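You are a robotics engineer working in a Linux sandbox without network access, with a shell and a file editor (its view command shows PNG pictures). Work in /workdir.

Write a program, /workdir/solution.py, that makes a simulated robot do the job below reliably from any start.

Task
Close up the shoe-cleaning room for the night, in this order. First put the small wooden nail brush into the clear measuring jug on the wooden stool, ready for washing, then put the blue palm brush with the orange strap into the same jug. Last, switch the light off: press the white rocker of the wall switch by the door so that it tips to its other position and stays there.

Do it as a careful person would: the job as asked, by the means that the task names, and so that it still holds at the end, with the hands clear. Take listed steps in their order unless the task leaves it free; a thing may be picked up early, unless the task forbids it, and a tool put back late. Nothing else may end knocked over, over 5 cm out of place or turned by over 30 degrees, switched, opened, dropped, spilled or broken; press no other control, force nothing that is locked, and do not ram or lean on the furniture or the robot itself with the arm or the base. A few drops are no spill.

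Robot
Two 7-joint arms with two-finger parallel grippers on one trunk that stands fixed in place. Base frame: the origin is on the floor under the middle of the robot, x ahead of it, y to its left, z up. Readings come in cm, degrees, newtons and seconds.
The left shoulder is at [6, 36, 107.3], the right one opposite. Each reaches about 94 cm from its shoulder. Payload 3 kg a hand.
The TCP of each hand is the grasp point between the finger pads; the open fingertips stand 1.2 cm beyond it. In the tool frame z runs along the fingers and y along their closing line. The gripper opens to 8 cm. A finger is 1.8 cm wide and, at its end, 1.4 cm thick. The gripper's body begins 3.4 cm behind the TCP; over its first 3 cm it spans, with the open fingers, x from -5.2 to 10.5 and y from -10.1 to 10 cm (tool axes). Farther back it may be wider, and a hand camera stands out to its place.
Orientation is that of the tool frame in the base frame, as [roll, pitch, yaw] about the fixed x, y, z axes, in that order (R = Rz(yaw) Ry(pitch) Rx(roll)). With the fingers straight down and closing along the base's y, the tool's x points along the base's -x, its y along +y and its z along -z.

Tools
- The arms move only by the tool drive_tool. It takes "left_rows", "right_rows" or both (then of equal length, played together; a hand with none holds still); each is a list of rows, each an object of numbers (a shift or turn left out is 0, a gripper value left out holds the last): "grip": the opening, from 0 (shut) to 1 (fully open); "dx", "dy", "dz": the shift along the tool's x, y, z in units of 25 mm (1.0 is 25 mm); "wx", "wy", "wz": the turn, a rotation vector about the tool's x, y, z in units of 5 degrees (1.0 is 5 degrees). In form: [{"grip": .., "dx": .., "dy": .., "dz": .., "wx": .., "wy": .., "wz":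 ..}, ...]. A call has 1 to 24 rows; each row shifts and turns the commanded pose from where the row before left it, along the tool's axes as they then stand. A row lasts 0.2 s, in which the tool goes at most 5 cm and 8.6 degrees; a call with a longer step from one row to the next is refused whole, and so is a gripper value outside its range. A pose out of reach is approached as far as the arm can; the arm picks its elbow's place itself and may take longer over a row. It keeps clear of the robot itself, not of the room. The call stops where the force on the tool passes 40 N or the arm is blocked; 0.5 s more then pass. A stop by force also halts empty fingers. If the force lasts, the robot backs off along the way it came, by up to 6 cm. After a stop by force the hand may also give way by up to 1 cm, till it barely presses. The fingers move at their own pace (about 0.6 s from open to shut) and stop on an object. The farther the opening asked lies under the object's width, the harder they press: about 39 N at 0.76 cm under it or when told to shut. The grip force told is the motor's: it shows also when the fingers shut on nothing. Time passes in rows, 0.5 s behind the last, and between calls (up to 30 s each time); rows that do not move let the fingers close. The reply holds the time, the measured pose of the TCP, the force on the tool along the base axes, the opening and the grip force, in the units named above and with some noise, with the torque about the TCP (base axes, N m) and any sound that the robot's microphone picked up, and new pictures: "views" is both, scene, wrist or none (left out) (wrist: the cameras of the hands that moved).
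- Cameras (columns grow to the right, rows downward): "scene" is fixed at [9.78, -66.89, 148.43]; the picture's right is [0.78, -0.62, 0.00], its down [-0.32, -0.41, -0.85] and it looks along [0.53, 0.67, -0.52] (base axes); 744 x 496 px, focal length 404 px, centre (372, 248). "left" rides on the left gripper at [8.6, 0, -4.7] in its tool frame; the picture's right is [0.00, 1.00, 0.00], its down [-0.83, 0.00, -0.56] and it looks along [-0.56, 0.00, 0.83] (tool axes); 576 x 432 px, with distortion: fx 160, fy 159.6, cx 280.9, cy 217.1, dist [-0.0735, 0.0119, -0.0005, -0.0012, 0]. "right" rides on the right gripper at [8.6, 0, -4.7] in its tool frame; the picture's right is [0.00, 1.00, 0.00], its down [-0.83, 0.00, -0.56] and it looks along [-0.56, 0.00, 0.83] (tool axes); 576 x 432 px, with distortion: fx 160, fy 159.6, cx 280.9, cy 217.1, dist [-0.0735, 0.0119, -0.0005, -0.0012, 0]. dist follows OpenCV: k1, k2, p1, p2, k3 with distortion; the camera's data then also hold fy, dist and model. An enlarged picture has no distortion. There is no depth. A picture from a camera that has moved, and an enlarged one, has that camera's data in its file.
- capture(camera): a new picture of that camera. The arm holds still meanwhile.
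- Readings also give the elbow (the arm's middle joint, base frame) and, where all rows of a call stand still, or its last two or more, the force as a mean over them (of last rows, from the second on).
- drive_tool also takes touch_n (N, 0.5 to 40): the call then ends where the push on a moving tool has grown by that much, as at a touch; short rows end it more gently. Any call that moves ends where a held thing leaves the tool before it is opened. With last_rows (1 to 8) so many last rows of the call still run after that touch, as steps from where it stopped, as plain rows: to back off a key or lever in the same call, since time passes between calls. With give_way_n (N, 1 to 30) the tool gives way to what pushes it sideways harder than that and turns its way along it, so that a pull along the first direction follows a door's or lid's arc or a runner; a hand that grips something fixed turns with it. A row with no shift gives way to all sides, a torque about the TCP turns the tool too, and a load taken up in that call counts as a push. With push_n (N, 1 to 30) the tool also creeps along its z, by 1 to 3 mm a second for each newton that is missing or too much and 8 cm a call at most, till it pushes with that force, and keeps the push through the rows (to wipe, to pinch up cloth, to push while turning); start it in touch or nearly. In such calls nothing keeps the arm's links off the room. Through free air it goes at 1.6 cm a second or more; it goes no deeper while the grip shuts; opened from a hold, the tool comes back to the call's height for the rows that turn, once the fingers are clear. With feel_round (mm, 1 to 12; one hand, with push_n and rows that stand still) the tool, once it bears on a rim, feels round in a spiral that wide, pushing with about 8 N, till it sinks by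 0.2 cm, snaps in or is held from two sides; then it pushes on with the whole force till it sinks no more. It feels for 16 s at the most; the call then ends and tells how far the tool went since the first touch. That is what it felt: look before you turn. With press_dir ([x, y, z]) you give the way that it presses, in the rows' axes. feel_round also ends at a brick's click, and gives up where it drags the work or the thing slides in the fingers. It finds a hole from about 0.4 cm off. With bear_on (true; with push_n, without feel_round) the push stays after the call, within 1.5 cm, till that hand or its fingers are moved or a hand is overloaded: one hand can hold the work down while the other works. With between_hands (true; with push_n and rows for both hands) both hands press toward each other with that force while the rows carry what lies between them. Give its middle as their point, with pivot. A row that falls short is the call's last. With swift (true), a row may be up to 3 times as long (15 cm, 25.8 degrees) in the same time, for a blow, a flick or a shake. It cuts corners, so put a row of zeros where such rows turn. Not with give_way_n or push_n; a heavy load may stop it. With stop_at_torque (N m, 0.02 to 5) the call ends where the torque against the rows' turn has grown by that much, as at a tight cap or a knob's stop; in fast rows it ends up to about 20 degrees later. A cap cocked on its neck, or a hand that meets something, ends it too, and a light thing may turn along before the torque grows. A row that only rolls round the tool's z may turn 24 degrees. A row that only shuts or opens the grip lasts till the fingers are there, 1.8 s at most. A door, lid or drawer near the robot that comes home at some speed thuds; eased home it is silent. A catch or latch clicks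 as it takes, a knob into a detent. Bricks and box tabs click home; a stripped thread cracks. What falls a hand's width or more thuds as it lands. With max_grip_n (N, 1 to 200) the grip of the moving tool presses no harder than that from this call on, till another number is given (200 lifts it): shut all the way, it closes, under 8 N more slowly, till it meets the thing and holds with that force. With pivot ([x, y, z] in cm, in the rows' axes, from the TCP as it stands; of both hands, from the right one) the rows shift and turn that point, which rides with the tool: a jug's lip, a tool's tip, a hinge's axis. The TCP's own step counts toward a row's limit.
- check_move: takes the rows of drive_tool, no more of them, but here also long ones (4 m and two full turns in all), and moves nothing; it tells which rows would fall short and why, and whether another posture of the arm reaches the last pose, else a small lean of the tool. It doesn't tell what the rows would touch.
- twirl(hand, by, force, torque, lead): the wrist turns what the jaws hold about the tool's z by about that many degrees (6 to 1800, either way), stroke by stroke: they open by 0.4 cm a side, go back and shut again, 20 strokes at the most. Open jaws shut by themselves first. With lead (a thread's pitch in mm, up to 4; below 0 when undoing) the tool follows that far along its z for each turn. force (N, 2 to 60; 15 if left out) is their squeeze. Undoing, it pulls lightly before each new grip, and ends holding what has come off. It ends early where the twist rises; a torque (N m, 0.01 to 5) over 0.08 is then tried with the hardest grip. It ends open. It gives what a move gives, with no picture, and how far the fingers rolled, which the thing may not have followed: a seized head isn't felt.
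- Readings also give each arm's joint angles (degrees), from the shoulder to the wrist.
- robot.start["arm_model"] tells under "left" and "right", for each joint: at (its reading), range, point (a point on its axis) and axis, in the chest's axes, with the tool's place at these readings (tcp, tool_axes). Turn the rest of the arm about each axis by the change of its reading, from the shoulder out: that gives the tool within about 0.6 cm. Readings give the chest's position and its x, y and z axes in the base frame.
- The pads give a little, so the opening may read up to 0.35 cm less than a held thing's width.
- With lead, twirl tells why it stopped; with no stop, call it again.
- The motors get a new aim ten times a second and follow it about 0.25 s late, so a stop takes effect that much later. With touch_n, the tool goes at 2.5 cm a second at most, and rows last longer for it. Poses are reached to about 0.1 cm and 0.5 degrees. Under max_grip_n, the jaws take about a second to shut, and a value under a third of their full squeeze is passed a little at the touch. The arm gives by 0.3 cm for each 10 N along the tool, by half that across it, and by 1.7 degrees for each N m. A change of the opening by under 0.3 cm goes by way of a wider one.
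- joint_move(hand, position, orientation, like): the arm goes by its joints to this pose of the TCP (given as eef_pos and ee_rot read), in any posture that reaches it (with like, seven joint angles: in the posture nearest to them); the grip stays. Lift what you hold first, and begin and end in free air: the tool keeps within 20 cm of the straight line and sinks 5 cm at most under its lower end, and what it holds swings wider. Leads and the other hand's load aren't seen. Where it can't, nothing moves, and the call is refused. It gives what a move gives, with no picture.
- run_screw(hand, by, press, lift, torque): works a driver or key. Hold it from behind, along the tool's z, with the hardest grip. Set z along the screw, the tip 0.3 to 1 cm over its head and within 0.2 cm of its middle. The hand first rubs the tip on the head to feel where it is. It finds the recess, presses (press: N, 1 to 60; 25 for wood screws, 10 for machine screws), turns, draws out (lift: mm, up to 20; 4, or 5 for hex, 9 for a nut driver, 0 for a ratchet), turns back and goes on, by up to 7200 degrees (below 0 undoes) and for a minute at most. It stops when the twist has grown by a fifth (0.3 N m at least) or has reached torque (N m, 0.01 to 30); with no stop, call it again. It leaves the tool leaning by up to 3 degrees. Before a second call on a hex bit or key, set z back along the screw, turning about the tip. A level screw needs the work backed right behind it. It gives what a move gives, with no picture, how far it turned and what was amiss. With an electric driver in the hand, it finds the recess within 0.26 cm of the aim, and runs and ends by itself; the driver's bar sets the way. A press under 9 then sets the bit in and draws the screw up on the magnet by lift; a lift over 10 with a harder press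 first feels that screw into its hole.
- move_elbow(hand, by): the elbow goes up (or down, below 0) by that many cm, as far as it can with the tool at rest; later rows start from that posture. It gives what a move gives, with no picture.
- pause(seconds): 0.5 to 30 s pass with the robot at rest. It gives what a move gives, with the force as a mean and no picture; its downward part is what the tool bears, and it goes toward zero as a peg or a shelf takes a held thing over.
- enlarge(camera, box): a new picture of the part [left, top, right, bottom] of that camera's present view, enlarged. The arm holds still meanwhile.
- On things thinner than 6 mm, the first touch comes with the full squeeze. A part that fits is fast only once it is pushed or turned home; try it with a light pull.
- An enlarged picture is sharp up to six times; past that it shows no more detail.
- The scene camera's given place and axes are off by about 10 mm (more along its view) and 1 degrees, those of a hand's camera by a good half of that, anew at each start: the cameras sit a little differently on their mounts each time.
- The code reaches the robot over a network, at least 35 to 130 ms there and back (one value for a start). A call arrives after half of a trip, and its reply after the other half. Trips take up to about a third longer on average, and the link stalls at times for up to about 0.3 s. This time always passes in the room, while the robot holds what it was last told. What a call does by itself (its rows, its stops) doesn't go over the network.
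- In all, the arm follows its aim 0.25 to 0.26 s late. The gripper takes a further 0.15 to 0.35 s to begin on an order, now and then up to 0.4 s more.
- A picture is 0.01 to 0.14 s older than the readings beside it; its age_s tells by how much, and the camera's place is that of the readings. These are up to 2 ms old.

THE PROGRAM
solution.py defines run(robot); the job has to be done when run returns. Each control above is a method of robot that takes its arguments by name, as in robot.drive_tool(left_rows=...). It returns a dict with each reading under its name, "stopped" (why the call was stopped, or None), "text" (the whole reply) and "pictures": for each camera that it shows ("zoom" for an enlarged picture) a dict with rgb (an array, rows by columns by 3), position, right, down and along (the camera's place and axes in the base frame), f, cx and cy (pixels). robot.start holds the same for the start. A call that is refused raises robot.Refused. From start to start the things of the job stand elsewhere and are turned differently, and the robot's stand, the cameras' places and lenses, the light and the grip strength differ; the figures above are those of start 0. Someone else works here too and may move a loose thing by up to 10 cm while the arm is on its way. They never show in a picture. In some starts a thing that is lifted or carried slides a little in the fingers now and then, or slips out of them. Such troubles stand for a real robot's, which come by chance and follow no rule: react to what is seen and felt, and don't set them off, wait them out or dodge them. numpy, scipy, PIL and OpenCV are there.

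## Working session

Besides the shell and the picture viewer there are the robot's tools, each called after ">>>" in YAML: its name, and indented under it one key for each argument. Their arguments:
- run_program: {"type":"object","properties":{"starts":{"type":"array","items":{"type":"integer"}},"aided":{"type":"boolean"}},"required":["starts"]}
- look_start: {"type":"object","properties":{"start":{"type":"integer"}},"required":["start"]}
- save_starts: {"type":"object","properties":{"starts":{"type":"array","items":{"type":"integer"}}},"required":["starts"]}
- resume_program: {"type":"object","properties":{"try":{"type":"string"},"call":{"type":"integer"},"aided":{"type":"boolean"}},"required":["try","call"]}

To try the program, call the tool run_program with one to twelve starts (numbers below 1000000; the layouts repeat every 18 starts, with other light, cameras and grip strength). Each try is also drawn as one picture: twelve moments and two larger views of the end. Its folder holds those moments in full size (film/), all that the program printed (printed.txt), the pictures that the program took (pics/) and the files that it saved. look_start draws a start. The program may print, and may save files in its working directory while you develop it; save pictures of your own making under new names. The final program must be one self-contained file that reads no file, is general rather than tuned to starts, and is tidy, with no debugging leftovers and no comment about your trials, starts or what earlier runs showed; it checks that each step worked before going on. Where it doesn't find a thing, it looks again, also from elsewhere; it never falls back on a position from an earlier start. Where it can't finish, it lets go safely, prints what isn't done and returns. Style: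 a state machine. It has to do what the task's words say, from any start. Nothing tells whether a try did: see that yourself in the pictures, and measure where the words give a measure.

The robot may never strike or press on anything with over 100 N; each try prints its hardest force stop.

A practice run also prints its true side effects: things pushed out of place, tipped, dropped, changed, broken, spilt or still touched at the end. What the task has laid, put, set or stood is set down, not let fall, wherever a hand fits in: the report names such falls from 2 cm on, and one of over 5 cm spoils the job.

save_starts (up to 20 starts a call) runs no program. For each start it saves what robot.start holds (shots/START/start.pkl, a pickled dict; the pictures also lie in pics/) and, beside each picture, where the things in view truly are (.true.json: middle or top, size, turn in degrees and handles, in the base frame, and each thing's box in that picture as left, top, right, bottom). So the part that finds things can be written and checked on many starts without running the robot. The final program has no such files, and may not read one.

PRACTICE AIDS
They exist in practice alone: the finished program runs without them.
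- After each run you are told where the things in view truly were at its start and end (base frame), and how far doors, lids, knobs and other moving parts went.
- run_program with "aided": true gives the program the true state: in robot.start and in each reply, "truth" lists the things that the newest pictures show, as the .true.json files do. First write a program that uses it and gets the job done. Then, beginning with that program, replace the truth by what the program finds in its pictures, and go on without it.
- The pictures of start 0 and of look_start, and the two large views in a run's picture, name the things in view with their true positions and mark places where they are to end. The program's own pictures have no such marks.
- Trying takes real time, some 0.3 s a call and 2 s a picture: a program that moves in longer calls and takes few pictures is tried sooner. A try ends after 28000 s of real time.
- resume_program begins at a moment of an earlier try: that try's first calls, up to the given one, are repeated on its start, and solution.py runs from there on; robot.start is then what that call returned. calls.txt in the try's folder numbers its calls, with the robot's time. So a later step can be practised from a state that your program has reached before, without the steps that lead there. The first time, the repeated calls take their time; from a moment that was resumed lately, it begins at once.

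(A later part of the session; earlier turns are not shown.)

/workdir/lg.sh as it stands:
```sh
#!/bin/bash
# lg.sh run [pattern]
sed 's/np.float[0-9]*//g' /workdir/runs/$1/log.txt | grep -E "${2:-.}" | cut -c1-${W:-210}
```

```bash
cd /workdir; for s in 2 5 15; do echo == $s; W=175 ./lg.sh 013_start$s 'EXP|!|push_clear|TROUB|grasp cost|release cost|take_stock c|take_aim c|put_in c|held [np]|brush \[' | awk '{k=$0; sub(/^\[[^]]*\] */,"",k); if (k!=last[substr(k,1,10)]) print $1,$2,k; last[substr(k,1,10)]=k}' | sed 's/q \[.*//; s/the commanded pose.*None//' ; done
```

```text
== 2
[39s c35] take_stock cpu 0.7 right [42.07, -29.9, 112.15] [179.8, 0.0, -179.9] w 7.99 
[39s c35] nail brush [37.6   3.57 52.59] up 1.0 err [ 0.   -0.03] 0.8 true z 51.7 0
[39s c35] palm brush [38.09 15.37 51.83] up 1.0 err [-0.01 -0.03] 0.4 true z 51.4 0
[51s c40] grasp cost 0.9 [37.6   3.57 52.49] tilt 0
[59s c55] nail brush [43.26  4.42 52.61] up 1.0 err [-0.04  0.02] 0.1 true z 51.7 0
[65s c59] grasp cost 0.9 [43.26  4.42 52.51] tilt 0
[78s c73] nail brush [43.26  4.41 52.56] up 1.0 err [-0.04  0.01] 0.3 true z 51.7 0
[81s c76] EXP drop nail brush [60.1   5.04 67.55] 9.092040378787871 0 0
[92s c79] ! drive_tool None thud {'left': ([60.05, 5.0, 70.02], 4.22)}
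[97s c90] take_stock cpu 0.8 left [42.08, 30.15, 112.13] [-180.0, 0.2, 179.8] w 4.22 
[97s c90] nail brush [59.92  4.91 52.61] up 1.0 err [0.02 0.01] -0.4 true z 51.7 0
[97s c90] palm brush [38.11 15.38 51.84] up 1.0 err [ 0.01 -0.02] 0.2 true z 51.4 0
[124s c102] push_clear cpu 3.0 left [69.36, 11.87, 52.53] [179.9, 29.8, 125.4] w 7.97 
[124s c102] nail brush [59.93  4.91 52.62] up 1.0 err [3.63 3.21] -1.4 true z 51.7 0
[131s c113] take_stock cpu 0.9 left [42.15, 29.85, 111.98] [179.9, -0.1, 180.0] w 7.97 
[131s c113] nail brush [56.32  1.7  52.61] up 1.0 err [0.02 0.  ] 0.1 true z 51.7 0
[131s c113] palm brush [38.11 15.37 51.83] up 1.0 err [ 0.01 -0.03] 0.1 true z 51.4 0
[141s c117] grasp cost 7.1 [54.11  0.03 52.51] tilt 30
[154s c131] nail brush [56.35  1.62 52.5 ] up 1.0 err [ 0.05 -0.08] -0.1 true z 51.7 0
[161s c135] release cost -1.6 [63.62 -4.36 66.3 ]
[161s c141] take_aim cpu 0.8 left [63.49, -4.35, 74.04] [179.9, -10.0, -153.4] w 3.59 
[161s c141] release cost -0.7 [63.51 -5.34 66.3 ]
[161s c141] held nail brush 0.61 [0.69 0.2 ]
[173s c148] put_in cpu 0.6 left [63.44, -5.16, 70.49] [179.9, -10.0, -153.9] w 4.29 
[175s c153] injug nail brush [9, 155, 107] 85
[180s c163] take_stock cpu 1.4 left [41.96, 29.94, 112.26] [-179.8, -0.2, 179.8] w 7.98 
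[180s c163] palm brush [38.09 15.39 51.83] up 1.0 err [-0.01 -0.01] 0.5 true z 51.4 0
[189s c167] grasp cost 0.8 [38.09 15.39 51.75] tilt 0
[201s c181] palm brush [38.12 15.36 51.81] up 1.0 err [ 0.02 -0.04] 0.5 true z 51.4 0
[204s c184] EXP drop palm brush [55.54 -2.36 67.55] 9.191188280642304 0 0
[211s c186] ! drive_tool None thud {'left': ([55.49, -2.38, 69.47], 5.49)}
[217s c197] take_stock cpu 1.3 left [42.09, 30.01, 112.24] [-179.7, 0.1, 179.8] w 5.49 
[217s c197] palm brush [55.51 -2.39 51.79] up 1.0 err [0.01 0.01] -0.1 true z 51.4 0
[242s c209] push_clear cpu 2.5 left [52.73, -4.48, 52.64] [-180.0, 30.0, -156.0] w 8.02 
[242s c209] palm brush [55.54 -2.38 51.86] up 1.0 err [ 0.14 -4.88] -8.2 true z 51.4 0
[249s c220] take_stock cpu 1.2 left [41.83, 30.06, 112.1] [-179.8, 0.1, 179.8] w 8.02 
[249s c220] palm brush [55.37  2.54 51.84] up 1.0 err [-0.03  0.04] -0.9 true z 51.4 0
[258s c224] grasp cost 3.9 [55.32  4.66 52.09] tilt 30
[271s c238] palm brush [55.33  2.42 51.97] up 1.0 err [-0.07 -0.08] -0.5 true z 51.4 0
[278s c242] release cost -1.5 [64.72 -2.89 65.55]
[278s c248] take_aim cpu 0.7 left [64.82, -3.23, 73.0] [179.8, -10.0, 101.0] w 5.03 
[278s c248] release cost -1.6 [64.67 -3.03 65.05]
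[278s c248] held palm brush 0.72 [0.25 0.01]
[290s c255] put_in cpu 1.2 left [64.61, -3.21, 69.23] [179.9, -9.9, 101.0] w 5.72 
[292s c260] injug palm brush [13, 130, 40] 21
[297s c270] take_stock cpu 1.1 left [42.35, 29.68, 112.32] [-179.8, 0.0, 179.6] w 7.98 
[317s c284] ! drive_tool None click {'right': ([86.97, -15.0, 120.76], 0.02)}
== 5
[39s c35] take_stock cpu 0.7 right [41.86, -29.88, 111.89] [179.7, -0.1, 179.9] w 7.98 
[39s c35] nail brush [ 42.47 -26.95  52.86] up 1.0 err [-0.03  0.05] 0.7 true z 51.7 0
[39s c35] palm brush [28.18 -1.69 52.06] up 1.0 err [-0.02  0.01] 0.0 true z 51.4 0
[46s c39] grasp cost 0.7 [ 42.47 -26.95  52.76] tilt 0
[59s c53] nail brush [ 42.5  -27.01  52.7 ] up 1.0 err [-0.   -0.01] 0.5 true z 51.7 0
[62s c56] EXP drop nail brush [53.84 -6.5  67.73] 8.559202498713805 0 0
[69s c58] ! drive_tool None thud {'right': ([53.81, -6.53, 70.09], 4.24)}
[76s c69] take_stock cpu 1.0 right [41.97, -30.05, 111.86] [179.8, 0.0, 179.9] w 4.24 
[76s c69] nail brush [53.75 -6.52 52.73] up 1.0 err [-0.05 -0.02] 0.5 true z 51.7 0
[76s c69] palm brush [28.16 -1.72 52.  ] up 1.0 err [-0.04 -0.02] 0.2 true z 51.4 0
[100s c80] ! drive_tool stopped in row 15 (left hand): the force on the tool changed by as much as was asked; the commanded pose now lies on the row's line, as far along as
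[102s c81] push_clear cpu 3.2 left [49.82, -7.21, 52.5] [-179.8, 30.0, -149.3] w 7.98 
[102s c81] nail brush [53.69 -6.56 52.64] up 1.0 err [-3.21  2.54] 1.0 true z 51.7 0
[108s c92] take_stock cpu 0.9 left [42.01, 30.21, 111.88] [-179.7, -0.1, -179.7] w 7.98 
[108s c92] nail brush [56.83 -9.19 52.73] up 1.0 err [-0.07 -0.09] -0.1 true z 51.7 0
[108s c92] palm brush [28.15 -1.72 51.98] up 1.0 err [-0.05 -0.02] -0.1 true z 51.4 0
[119s c97] grasp cost 5.0 [ 59.2  -10.62  52.63] tilt 30
[132s c111] nail brush [56.95 -9.27 52.45] up 1.0 err [ 0.05 -0.17] 1.5 true z 51.7 0
[140s c115] release cost -2.1 [59.43  0.81 65.48]
[140s c121] take_aim cpu 0.8 right [59.42, 0.79, 74.04] [-179.9, -9.9, -24.6] w 3.59 
[140s c121] release cost -2.3 [59.59  0.54 65.48]
[140s c121] held nail brush 1.0 [0.55 0.1 ]
[150s c127] ! drive_tool None thud {'right': ([59.66, 0.53, 65.27], 4.28)}
[152s c128] put_in cpu 0.6 right [59.65, 0.52, 69.27] [-179.9, -9.9, -24.1] w 4.28 
[154s c133] injug nail brush [246, 104, 257] 171
[162s c144] take_stock cpu 1.6 right [41.91, -29.96, 111.75] [179.9, 0.1, 180.0] w 8.0 
[162s c144] palm brush [28.18 -1.69 52.03] up 1.0 err [-0.02  0.01] -0.2 true z 51.4 0
[173s c149] grasp cost 0.8 [28.18 -1.69 51.93] tilt 0
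[187s c162] palm brush [28.14 -1.66 52.12] up 1.0 err [-0.06  0.04] -1.2 true z 51.4 0
[190s c165] EXP drop palm brush [53.35 -6.03 67.73] 8.686222120035424 0 0
[198s c168] ! drive_tool None thud {'left': ([53.35, -5.89, 69.23], 5.53)}
[204s c179] take_stock cpu 1.5 left [41.84, 30.03, 111.7] [-179.8, -0.1, -179.8] w 5.53 
[204s c179] palm brush [53.27 -5.82 52.01] up 1.0 err [-0.03 -0.02] 0.4 true z 51.4 0
[230s c191] push_clear cpu 2.5 left [49.76, -6.24, 52.41] [-179.8, 29.8, -158.0] w 7.99 
[230s c191] palm brush [53.28 -5.88 51.96] up 1.0 err [-3.32  3.32] 7.3 true z 51.4 0
[237s c202] take_stock cpu 1.4 left [41.93, 30.17, 111.42] [-179.6, 0.0, -179.6] w 7.99 
[237s c202] palm brush [56.53 -9.21 52.04] up 1.0 err [-0.07 -0.01] 0.7 true z 51.4 0
[248s c207] grasp cost 4.8 [ 58.03 -10.72  52.27] tilt 30
[261s c221] palm brush [56.57 -9.24 52.03] up 1.0 err [-0.03 -0.04] 1.4 true z 51.4 0
[265s c223] ! drive_tool stopped in row 3 (right hand): the held thing left the tool;  {'right': ([57.94, -10.63, 55.1], 0.0)
[265s c223] TROUBLE Trouble('the right hand did not get there: stopped in row 3 (right hand): the held thing left the tool; the commanded pose is now the measured one')
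[275s c236] take_stock cpu 1.5 right [42.04, -29.81, 111.97] [179.7, 0.2, 180.0] w 0.61 
[275s c236] palm brush [56.87 -9.68 52.01] up 1.0 err [-0.03  0.02] -0.1 true z 51.4 0
[287s c241] grasp cost 3.6 [ 57.55 -10.5   52.27] tilt 30
[299s c255] palm brush [56.93 -9.71 52.02] up 1.0 err [ 0.03 -0.01] 0.4 true z 51.4 0
[307s c259] release cost -1.9 [58.82  0.56 64.98]
[307s c265] take_aim cpu 0.7 right [58.76, 0.67, 71.85] [-179.8, 0.0, -55.3] w 5.11 
[307s c265] release cost -1.9 [58.77  0.66 64.73]
[307s c265] held palm brush 0.67 [0.22 0.01]
[318s c272] put_in cpu 0.5 right [58.75, 0.79, 68.67] [-179.8, 0.0, -55.3] w 5.79 
[320s c277] injug palm brush [278, 143, 276] 192
[326s c287] take_stock cpu 1.6 right [41.79, -29.89, 111.75] [180.0, 0.1, 179.6] w 8.0 
[347s c303] ! drive_tool None click {'right': ([76.92, -19.89, 120.74], 0.0)}
== 15
[39s c35] take_stock cpu 0.7 right [41.97, -29.99, 111.96] [179.8, 0.0, -179.9] w 7.99 
[39s c35] nail brush [ 47.18 -16.68  52.53] up 1.0 err [-0.02  0.02] 0.6 true z 51.7 0
[39s c35] palm brush [31.26 15.79 51.7 ] up 1.0 err [ 0.06 -0.01] 0.4 true z 51.4 0
[48s c39] grasp cost 0.8 [ 47.18 -16.68  52.43] tilt 0
[61s c53] nail brush [ 47.2  -16.7   52.43] up 1.0 err [0. 0.] 0.5 true z 51.7 0
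[69s c57] release cost -1.0 [51.52 17.97 61.96]
[69s c63] take_aim cpu 0.8 right [51.36, 17.85, 69.99] [-180.0, 0.0, -40.3] w 3.56 
[69s c63] release cost -1.1 [51.33 18.06 61.96]
[69s c63] held nail brush 0.61 [0.26 0.01]
[81s c70] put_in cpu 1.3 right [51.3, 18.09, 65.82] [-179.9, 0.1, -40.3] w 4.28 
[83s c75] injug nail brush [226, 221, 259] 186
[90s c86] take_stock cpu 1.7 right [41.77, -29.98, 112.03] [179.9, -0.2, -179.9] w 7.94 
[90s c86] palm brush [31.26 15.81 51.71] up 1.0 err [0.06 0.01] 0.4 true z 51.4 0
[100s c90] grasp cost 0.9 [31.26 15.81 51.66] tilt 0
[113s c104] palm brush [31.23 15.86 51.75] up 1.0 err [0.03 0.06] -0.0 true z 51.4 0
[121s c108] release cost -1.2 [51.57 17.92 63.71]
[121s c114] take_aim cpu 0.8 right [51.55, 18.04, 69.1] [-180.0, 0.1, -130.3] w 4.81 
[121s c114] release cost -1.1 [51.54 18.03 63.71]
[121s c114] held palm brush 0.83 [0.11 0.01]
[131s c120] ! drive_tool None thud {'right': ([51.43, 18.14, 63.6], 5.51)}
[132s c121] put_in cpu 1.2 right [51.48, 18.01, 67.68] [-180.0, 0.0, -130.3] w 5.51 
[134s c126] injug palm brush [285, 118, 279] 178
[140s c136] take_stock cpu 1.2 right [42.06, -29.74, 111.75] [179.8, 0.0, -179.9] w 7.98 
[140s c136] nail brush [ 67.56 -28.99  52.47] up 1.0 err [ 16.16 -46.89] -82.1 true z 52.1 0
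[148s c140] grasp cost 0.8 [ 67.56 -28.99  52.37] tilt 0
[152s c147] ! drive_tool stopped in row 2 (right hand): the force on the tool changed by as much as was asked; the commanded pose now lies on the row's line, as far along a
[152s c147] TROUBLE Trouble("the fingers did not get round the nail brush: stopped in row 2 (right hand): the force on the tool changed by as much as was asked; the commande
[152s c147] nail brush [ 67.17 -29.71  52.49] up 1.0 err [ 15.77 -47.61] -89.3 true z 52.1 0
[157s c158] take_stock cpu 1.4 right [42.01, -30.62, 112.07] [178.6, -0.3, 179.5] w 6.71 
[157s c158] nail brush [ 66.72 -30.28  52.48] up 1.0 err [ 15.32 -48.18] -86.9 true z 52.1 0
[166s c161] ! drive_tool stopped in row 20 (right hand): the force on the tool passed its limit at 40 N (the readings are from after the stop); the commanded pose is now th
[166s c161] TROUBLE Trouble('the right hand did not get there: stopped in row 20 (right hand): the force on the tool passed its limit at 40 N (the readings are from after th
[166s c161] grasp cost 1.0 [ 66.72 -30.28  52.38] tilt 15
[177s c176] take_stock cpu 2.8 left [45.22, 2.14, 88.17] [-179.8, 0.0, 129.7] w 8.0 
[177s c176] injug nail brush [74, 13, 0] 3
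[177s c176] injug nail brush [72, 84, 0] 22
[198s c189] ! drive_tool None click {'right': ([81.97, -15.1, 120.58], 0.01)}
```

```bash
cd /workdir; wc -l src/*.py; cat mk.sh; cat src/00_head.py src/10_view.py src/20_stool.py src/30_jug.py
```

```text
   91 src/00_head.py
   87 src/10_view.py
  122 src/20_stool.py
  149 src/30_jug.py
  194 src/40_brush.py
   64 src/50_switch.py
  117 src/60_arm.py
  216 src/70_plan.py
  374 src/80_job.py
 1414 total
#!/bin/bash
# mk.sh dev|final
cd /workdir
if [ "$1" = final ]; then cat src/*.py | grep -v 'if DEBUG' > solution.py; else cat src/*.py dev/harness.py $2 > solution.py; fi
python -c "import ast;ast.parse(open('solution.py').read())" && wc -l solution.py
"""Close up the shoe-cleaning room: both brushes into the jug, then the light off.

All lengths are in cm and all angles in radians unless a name says degrees.
Places are in the robot's base frame. A pose is a 4 x 4 matrix.
"""
import itertools
from typing import NamedTuple

import cv2
import numpy as np
from scipy.optimize import least_squares
from scipy.spatial.transform import Rotation

HANDS = ("left", "right")
UP = np.array([0.0, 0.0, 1.0])
FINGERS_DOWN = np.diag([-1.0, 1.0, -1.0])


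class Trouble(Exception):
    """A step cannot be done as things stand."""


# ---------------------------------------------------------------- geometry

def turn(axis, angle):
    """Rotation matrices about the x, y or z axis."""
    return Rotation.from_rotvec(np.multiply.outer(angle, np.eye(3)["xyz".index(axis)])).as_matrix()


def make_pose(position, axes):
    position, axes = np.asarray(position, float), np.asarray(axes, float)
    pose = np.zeros(np.broadcast_shapes(position.shape[:-1], axes.shape[:-2]) + (4, 4))
    pose[..., :3, :3], pose[..., :3, 3], pose[..., 3, 3] = axes, position, 1.0
    return pose


def shifted(pose, shift):
    """The pose moved by a shift along the base axes."""
    return make_pose(pose[..., :3, 3] + shift, pose[..., :3, :3])


def place(pose, points):
    """Points of a pose's own frame in the outer frame."""
    return points @ np.swapaxes(pose[..., :3, :3], -1, -2) + pose[..., None, :3, 3]


def unit(vector):
    return vector / np.linalg.norm(vector, axis=-1, keepdims=True)


def heading(pose):
    """The bearing of a pose's x axis."""
    return np.arctan2(pose[1, 0], pose[0, 0])


def excess(value, limit, scale):
    """The cost of a value that lies over its limit."""
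    return (np.maximum(value - limit, 0) / scale) ** 2


def gap(a, b):
    """Distance and angle between two poses."""
    return (np.linalg.norm(a[:3, 3] - b[:3, 3]),
            Rotation.from_matrix(a[:3, :3].T @ b[:3, :3]).magnitude())


def between(a, b, step, degrees):
    """Evenly spaced poses after a, up to and including b."""
    distance, angle = gap(a, b)
    count = max(1, int(np.ceil(max(distance / step, np.degrees(angle) / degrees))))
    share = np.arange(1, count + 1)[:, None] / count
    spin = Rotation.from_matrix(a[:3, :3].T @ b[:3, :3]).as_rotvec()
    return make_pose(a[:3, 3] + share * (b[:3, 3] - a[:3, 3]),
                     a[:3, :3] @ Rotation.from_rotvec(share * spin).as_matrix())


def corners(low, high):
    return np.array(list(itertools.product(*zip(low, high))), float)


def corner_distance(aside, over):
    """Signed distance to a square corner, from the signed distances to its two faces."""
    return np.hypot(np.maximum(aside, 0), np.maximum(over, 0)) + np.minimum(np.maximum(aside, over), 0)


def box_distance(points, low, high):
    """Signed distance from points to a box along the axes."""
    out = np.maximum(np.asarray(low) - points, points - np.asarray(high))
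    return np.linalg.norm(np.maximum(out, 0), axis=-1) + np.minimum(out.max(axis=-1), 0)


# ---------------------------------------------------------------- pictures

class Camera:
    """What has been measured about one camera."""

    def __init__(self):
        self.mount_error = np.zeros(6)  # shift and rotation vector, in the camera's axes
        self.tint = np.zeros(2)  # the chroma in which it shows the stool's wood


class View:
    """A picture, with the measured errors of its camera taken out."""

    def __init__(self, camera, picture):
        self.camera = camera
        self.rgb = picture["rgb"]
        self.size = np.array(self.rgb.shape[1::-1])
        self.focal = np.array([picture["f"], picture.get("fy", picture["f"])])
        self.centre = np.array([picture["cx"], picture["cy"]]) - 0.5
        self.distortion = picture.get("dist")
        axes = np.stack([picture["right"], picture["down"], picture["along"]], axis=1)
        self.told = make_pose(picture["position"], Rotation.from_matrix(axes).as_matrix())

    def pose(self, error=None):
        error = self.camera.mount_error if error is None else error
        return self.told @ make_pose(error[:3], Rotation.from_rotvec(error[3:]).as_matrix())

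    def project(self, points, pose=None):
        pose = self.pose() if pose is None else pose
        local = (points - pose[:3, 3]) @ pose[:3, :3]
        flat = local[..., :2] / np.maximum(local[..., 2:], 1e-3)
        if self.distortion is not None:
            k1, k2, p1, p2, k3 = self.distortion
            x, y = np.moveaxis(np.clip(flat, -3, 3), -1, 0)
            r2 = x * x + y * y
            gain = 1 + r2 * (k1 + r2 * (k2 + r2 * k3))
            flat = np.stack([x * gain + 2 * p1 * x * y + p2 * (r2 + 2 * x * x),
                             y * gain + p1 * (r2 + 2 * y * y) + 2 * p2 * x * y], axis=-1)
        return flat * self.focal + self.centre

    def inside(self, pixels, border=0):
        return np.all((pixels >= border) & (pixels <= self.size - 1 - border), axis=-1)

    def on_plane(self, pixels, level, axis=2, error=None):
        """Where the rays of an enlarged picture meet the plane at that level of a base axis."""
        pose = self.pose(error)
        flat = (pixels - self.centre) / self.focal
        rays = np.concatenate([flat, np.ones_like(flat[..., :1])], axis=-1) @ pose[:3, :3].T
        return pose[:3, 3] + rays * ((level - pose[axis, 3]) / rays[..., axis:axis + 1])

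    def sample(self, points):
        return read(self.rgb, self.project(points))

    def hues(self, rgb=None, blur=1.0):
        """How much redder and yellower than the stool's wood each pixel is."""
        red, yellow = chroma(self.rgb if rgb is None else rgb, blur)
        return red - self.camera.tint[0], yellow - self.camera.tint[1]


def read(image, pixels):
    """The values of an image at a two-dimensional array of pixels; zero where it ends."""
    pixels = pixels.astype(np.float32)
    return cv2.remap(image, pixels[..., 0], pixels[..., 1], cv2.INTER_LINEAR)


def level_grid(low, high, height, step):
    x, y = np.meshgrid(np.arange(low[0], high[0], step), np.arange(low[1], high[1], step), indexing="ij")
    return np.stack([x, y, np.full_like(x, height)], axis=-1)


def chroma(rgb, blur=1.0):
    """Red against green and green against blue, as log ratios that shade leaves nearly alone."""
    logs = np.log(cv2.GaussianBlur(rgb.astype(np.float32), (0, 0), blur) + 4.0)
    return logs[..., 0] - logs[..., 1], logs[..., 1] - logs[..., 2]


def disc(radius):
    return cv2.getStructuringElement(cv2.MORPH_ELLIPSE, (2 * radius + 1, 2 * radius + 1))


def blobs(mask):
    """The connected parts of a mask, the largest first."""
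    count, labels, stats, _ = cv2.connectedComponentsWithStats(mask.astype(np.uint8))
    for label in sorted(range(1, count), key=lambda k: -stats[k, cv2.CC_STAT_AREA]):
        yield labels == label


# ---------------------------------------------------------------- the stool and the cameras' mounts

STOOL_HEIGHT = 50.0
ARMS_REACH = ((10.0, -70.0), (100.0, 70.0))
TEXTURE_STEP = 0.1


class Stool:
    """The top of the stool: a level rectangle."""

    def __init__(self, low, high, height):
        self.low, self.high, self.height = np.array(low), np.array(high), height
        self.middle = np.append((self.low + self.high) / 2, height)

    def corners(self, rise=0.0, margin=0.0):
        return corners([*(self.low - margin), self.height], [*(self.high + margin), self.height + rise])

    def inset(self, points):
        """How far inside its edges these points lie, seen from above."""
        return np.minimum(points[..., :2] - self.low, self.high - points[..., :2]).min(axis=-1)


def find_stool(views, height):
    """The largest patch of a level plane that is redder than the room from every view."""
    step = 0.5
    grid = level_grid(*ARMS_REACH, height, step)
    wood = np.all([chroma(view.sample(grid))[0] > np.median(chroma(view.rgb)[0]) + 0.11 for view in views], axis=0)
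    wood = cv2.morphologyEx(wood.astype(np.uint8), cv2.MORPH_CLOSE, disc(3))
    depth = cv2.distanceTransform(np.pad(wood, 1), cv2.DIST_L2, 3)[1:-1, 1:-1]
    seed = np.unravel_index(depth.argmax(), depth.shape)
    spans = [(max(0, k - 20), k + 20) for k in seed]
    for axis in (0, 1, 0, 1, 0):
        filled = np.moveaxis(wood, axis, 0)[:, slice(*spans[1 - axis])].mean(axis=1)
        gaps = np.concatenate([[-1], np.flatnonzero(filled < 0.5), [len(filled)]])
        spans[axis] = (gaps[gaps < seed[axis]].max() + 1, gaps[gaps > seed[axis]].min())
    low, high = ARMS_REACH[0] + step * (np.transpose(spans) - 0.5)
    return Stool(low, high, height) if np.all(high - low > 30) else None


def measure_tint(view, stool):
    grid = level_grid(stool.low + 3, stool.high - 3, stool.height, 0.25)
    red, yellow = chroma(view.sample(grid))
    seen = view.inside(view.project(grid), 2)
    if seen.any():
        wood = seen & (red > np.percentile(red[seen], 85) - 0.06)
        view.camera.tint = np.array([np.median(red[wood]), np.median(yellow[wood])])


def wood_texture(view, grid):
    """The grain and flecks of the stool's top as seen from straight above, and where it is seen."""
    rgb = view.sample(grid)
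    grey = np.log(rgb[..., :2].astype(np.float32).mean(axis=-1) + 4.0)
    detail = cv2.GaussianBlur(grey, (0, 0), 1.2) - cv2.GaussianBlur(grey, (0, 0), 6.0)
    red, yellow = view.hues(rgb, 2.0)
    seen = (np.abs(red) < 0.06) & (np.abs(yellow) < 0.09) & view.inside(view.project(grid))
    seen = cv2.morphologyEx(seen.astype(np.uint8), cv2.MORPH_CLOSE, disc(8))
    return np.clip(detail, -0.2, 0.2), cv2.erode(seen, disc(14))


def peak_offset(before, at, after):
    return 0.5 * (before - after) / min(before - 2 * at + after, -1e-6)


def match_flecks(first, second, reach):
    """Pairs of array places at which two textures show the same fleck."""
    (base, base_seen), (other, other_seen) = first, second
    half = 18
    pad = half + reach
    base, other = np.pad(base, pad), np.pad(other, pad)
    spots = cv2.goodFeaturesToTrack(first[0], 220, 0.01, 16, mask=base_seen & other_seen, blockSize=13)
    pairs = []
    for col, row in [] if spots is None else spots[:, 0].astype(int):
        patch = base[row + reach:row + pad + half + 1, col + reach:col + pad + half + 1]
        score = cv2.matchTemplate(other[row:row + 2 * pad + 1, col:col + 2 * pad + 1], patch,
                                  cv2.TM_CCOEFF_NORMED)
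        i, j = np.unravel_index(score.argmax(), score.shape)
        if score[i, j] > 0.7 and 0 < i < 2 * reach and 0 < j < 2 * reach:
            pairs.append([[row, col], [row + i - reach + peak_offset(*score[i - 1:i + 2, j]),
                                       col + j - reach + peak_offset(*score[i, j - 1:j + 2])]])
    return np.reshape(pairs, (-1, 2, 2))


def calibrate(views, stool):
    """Fit the cameras' mounts and the stool's height so that all views agree on its top.

    Returns the typical disagreement that is left.
    """
    cameras = list(dict.fromkeys(view.camera for view in views))
    spread = np.tile([0.6, 0.6, 0.6, 0.012, 0.012, 0.012], len(cameras))
    for reach in (45, 8):
        grid = level_grid(stool.low, stool.high, stool.height, TEXTURE_STEP)
        textures = [wood_texture(view, grid) for view in views]
        links = []
        for view, texture in zip(views[1:], textures[1:]):
            pairs = match_flecks(textures[0], texture, reach)
            if len(pairs) >= 12:
                points = grid[0, 0] + TEXTURE_STEP * np.pad(pairs, [(0, 0), (0, 0), (0, 1)])
                links.append((view, views[0].project(points[:, 0]), view.project(points[:, 1])))
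        if not links:
            return np.inf

        def misses(values):
            errors = dict(zip(cameras, values[:-1].reshape(-1, 6)))
            return np.concatenate([
                views[0].on_plane(here, values[-1], error=errors[views[0].camera])
                - view.on_plane(there, values[-1], error=errors[view.camera])
                for view, here, there in links])[:, :2]

        def residuals(values):
            return np.concatenate([misses(values).ravel(), 0.03 * values[:-1] / spread,
                                   [0.03 * (values[-1] - STOOL_HEIGHT)]])

        values = np.append([camera.mount_error for camera in cameras], stool.height)
        for loss, scale in (("soft_l1", 0.2), ("cauchy", 0.06)):
            values = least_squares(residuals, values, loss=loss, f_scale=scale,
                                   x_scale=np.append(spread, 1.0), max_nfev=40).x
        for camera, error in zip(cameras, values[:-1].reshape(-1, 6)):
            camera.mount_error = error
        stool.height = stool.middle[2] = values[-1]
    return np.median(np.linalg.norm(misses(values), axis=1))


# ---------------------------------------------------------------- the jug
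# Its frame stands under the middle of its base, with x toward the handle.

JUG_HEIGHT, JUG_FOOT, JUG_RIM, JUG_SPOUT, JUG_WALL = 14.5, 5.0, 6.0, 1.15, 0.3
HANDLE_LINE = np.array([[6.0, 13.0], [8.4, 13.0], [9.3, 12.5], [9.55, 11.3], [9.55, 3.0]])
HANDLE_HALF_WIDTH, HANDLE_HALF_THICKNESS = 1.05, 0.55
HANDLE_BOX = ((6.0, -1.1, -100.0), (10.2, 1.1, 13.7))
JUG_STAGES = ((0.3, 2.0, 0.33, np.pi), (0.15, 0.6, 0.15, 0.25), (0.08, 0.2, 0.05, 0.06))  # blur, span, step, swing


def jug_radius(height, bearing=None):
    """The outer radius at a height; with a bearing from the handle, the spout counts too."""
    radius = JUG_FOOT + (JUG_RIM - JUG_FOOT) * np.clip(height / JUG_HEIGHT, 0, 1)
    if bearing is None:
        return radius
    off_spout = np.abs(bearing % (2 * np.pi) - np.pi)
    return radius + JUG_SPOUT * np.exp(-(off_spout / 0.3) ** 2) * np.clip((height - 11.0) / 3.5, 0, 1)


def jug_ring(height, count, radius=None):
    bearing = np.linspace(0, 2 * np.pi, count, endpoint=False)
    radius = jug_radius(height, bearing) if radius is None else radius
    return np.stack([radius * np.cos(bearing), radius * np.sin(bearing), np.full(count, height)], axis=1)


def handle_points():
    steps = [np.linspace(a, b, int(np.linalg.norm(b - a) / 0.6) + 1, endpoint=False)
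             for a, b in zip(HANDLE_LINE, HANDLE_LINE[1:])]
    return np.insert(np.concatenate(steps), 1, 0.0, axis=1)


def jug_poses(places, stool):
    """Poses from rows of x, y and the handle's bearing."""
    places = np.asarray(places, float)
    position = np.concatenate([places[..., :2], np.full_like(places[..., :1], stool.height)], axis=-1)
    return make_pose(position, turn("z", places[..., 2]))


def jug_distance(points, jug, from_above=True):
    """Signed distance from points to the jug and its handle. From above, all under its rim counts too."""
    local = (points - jug[:3, 3]) @ jug[:3, :3]
    x, y, z = np.moveaxis(local, -1, 0)
    radius = jug_radius(JUG_HEIGHT if from_above else z, np.arctan2(y, x))
    body = corner_distance(np.hypot(x, y) - radius, z - JUG_HEIGHT)
    return np.minimum(body, box_distance(local, *HANDLE_BOX))


def mouth_distance(points):
    """Signed distance to the jug's wall from points of its own frame that lie in it or over it."""
    x, y, z = np.moveaxis(points, -1, 0)
    return corner_distance(jug_radius(z) - JUG_WALL - np.hypot(x, y), z - JUG_HEIGHT)


class JugEvidence:
    """What one view tells of the jug, whose clear plastic dulls the red of the stool behind it."""

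    def __init__(self, view, stool):
        self.view = view
        self.eye = view.pose()[:3, 3]
        self.stool = stool
        red, yellow = view.hues(blur=1.5)
        top = np.zeros(red.shape, np.uint8)
        outline = view.project(level_grid(stool.low + 1.2, stool.high - 0.5, stool.height, 1.0)).reshape(-1, 2)
        cv2.fillConvexPoly(top, cv2.convexHull(np.clip(outline, -5000, 5000).astype(np.int32)), 1)
        self.on_top = top > 0
        dulled = (red < -0.045) & (red > -0.18) & (yellow < 0.02)
        plain = (red > -0.025) & (np.abs(yellow) < 0.08)
        self.haze = (self.on_top * (dulled - 1.5 * plain)).astype(np.float32)

    def haze_score(self, poses, points):
        return read(self.haze, self.view.project(place(poses, points))).mean(axis=1)

    def slopes(self, jug, blur):
        """The picture's gradient, of redness over the stool and of brightness elsewhere."""
        depth = (jug[:3, 3] + 7 * UP - self.eye) @ self.view.pose()[:3, 2]
        sigma = float(np.clip(blur * self.view.focal[0] / max(depth, 5.0), 1.0, 12.0))
        red = np.clip(self.view.hues(blur=0.7)[0], -0.19, 0.02)
        light = np.log(self.view.rgb[..., 1].astype(np.float32) + 4.0)
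        layers = [cv2.GaussianBlur(image, (0, 0), sigma) * sigma * gain for image, gain in ((red, 60), (light, 30))]
        return np.stack([np.where(self.on_top, *(np.gradient(layer, axis=axis) for layer in layers))
                         for axis in (1, 0)], axis=-1).astype(np.float32)

    def edge_score(self, slopes, poses):
        """How well the outlines of the jug at these nearby poses lie on edges of the picture."""
        middle = poses[len(poses) // 2]
        eye = (self.eye - middle[:3, 3]) @ middle[:3, :3]
        lines = [jug_ring(JUG_HEIGHT, 72), jug_ring(0.2, 30), jug_ring(0.3, 20, 3.8)]
        lines = [np.vstack([line, line[:1]]) for line in lines]
        slant = (JUG_FOOT + (JUG_RIM - JUG_FOOT) * eye[2] / JUG_HEIGHT) / np.hypot(*eye[:2])
        if slant < 1:
            heights = np.linspace(0.5, 11.0, 13)
            for side in (-1, 1):
                bearing = np.arctan2(eye[1], eye[0]) + side * np.arccos(slant)
                lines.append(np.column_stack([np.outer(jug_radius(heights), [np.cos(bearing), np.sin(bearing)]),
                                              heights]))
        handle = handle_points()
        across = unit(np.cross(np.gradient(handle, axis=0), handle - eye))
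        size = np.array([HANDLE_HALF_THICKNESS, HANDLE_HALF_WIDTH, HANDLE_HALF_THICKNESS])
        lines += [handle + side * size * unit(size * across) for side in (-1, 1)]
        starts = self.view.project(place(poses, np.vstack([line[:-1] for line in lines])))
        ends = self.view.project(place(poses, np.vstack([line[1:] for line in lines])))
        along = unit(ends - starts + 1e-9)
        slope = read(slopes, (starts + ends) / 2)
        crossing = np.abs(slope[..., 0] * along[..., 1] - slope[..., 1] * along[..., 0])
        running = np.abs(np.sum(slope * along, axis=-1))
        return (np.tanh(crossing) - np.tanh(running)).mean(axis=1)


def find_jug(views, stool, last=None):
    """The pose of the upright jug, or None. It is sought at its last pose first."""
    evidence = [JugEvidence(view, stool) for view in views]
    fits = [] if last is None else [fit_jug(evidence, stool, (*last[:2, 3], heading(last)), JUG_STAGES[1:])]
    body = np.vstack([jug_ring(height, 12, jug_radius(height) - 0.6) for height in (0.3, 0.3, 4, 8, 11, 14)])
    places = level_grid(stool.low + 2, stool.high - 1, 0.0, 1.0).reshape(-1, 3)
    haze = sum(item.haze_score(jug_poses(places, stool), body) for item in evidence)
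    for _ in range(3):
        best = places[haze.argmax()]
        fits.append(fit_jug(evidence, stool, best, JUG_STAGES))
        haze[np.linalg.norm(places - best, axis=1) < 4.0] = -np.inf
        if max(scores.max() for _, scores in fits) > 0.35:
            break
    top = max(scores.sum() for _, scores in fits)
    pose, scores = next(fit for fit in fits if fit[1].sum() > top - 0.04)
    if DEBUG: LOG.append(('jug', [f[1].round(2).tolist() for f in fits]))
    return pose if scores.max() > 0.25 or scores.sum() > 0.5 else None


def fit_jug(evidence, stool, guess, stages):
    """Close in on the jug's place and the handle's bearing; gives its pose and each view's score."""
    best = np.array(guess)
    for blur, span, step, swing in stages:
        slopes = [item.slopes(jug_poses(best, stool), blur) for item in evidence]

        def scores(places):
            return np.array([item.edge_score(slope, jug_poses(places, stool))
                             for item, slope in zip(evidence, slopes)])

        shifts = np.arange(-span, span + step / 2, step)
        for _ in range(2):
            places = best + [(dx, dy, 0.0) for dx in shifts for dy in shifts]
            best = places[scores(places).sum(axis=0).argmax()]
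            places = best + np.outer(np.linspace(-swing, swing, 61 if swing > 1 else 11), UP)
            score = np.array([scores(row[None]).sum() + 0.05 * sum(
                item.haze_score(jug_poses(row[None], stool), handle_points())[0] for item in evidence)
                for row in places])
            best = places[score.argmax()]
    return jug_poses(best, stool), scores(best[None])[:, 0]
```

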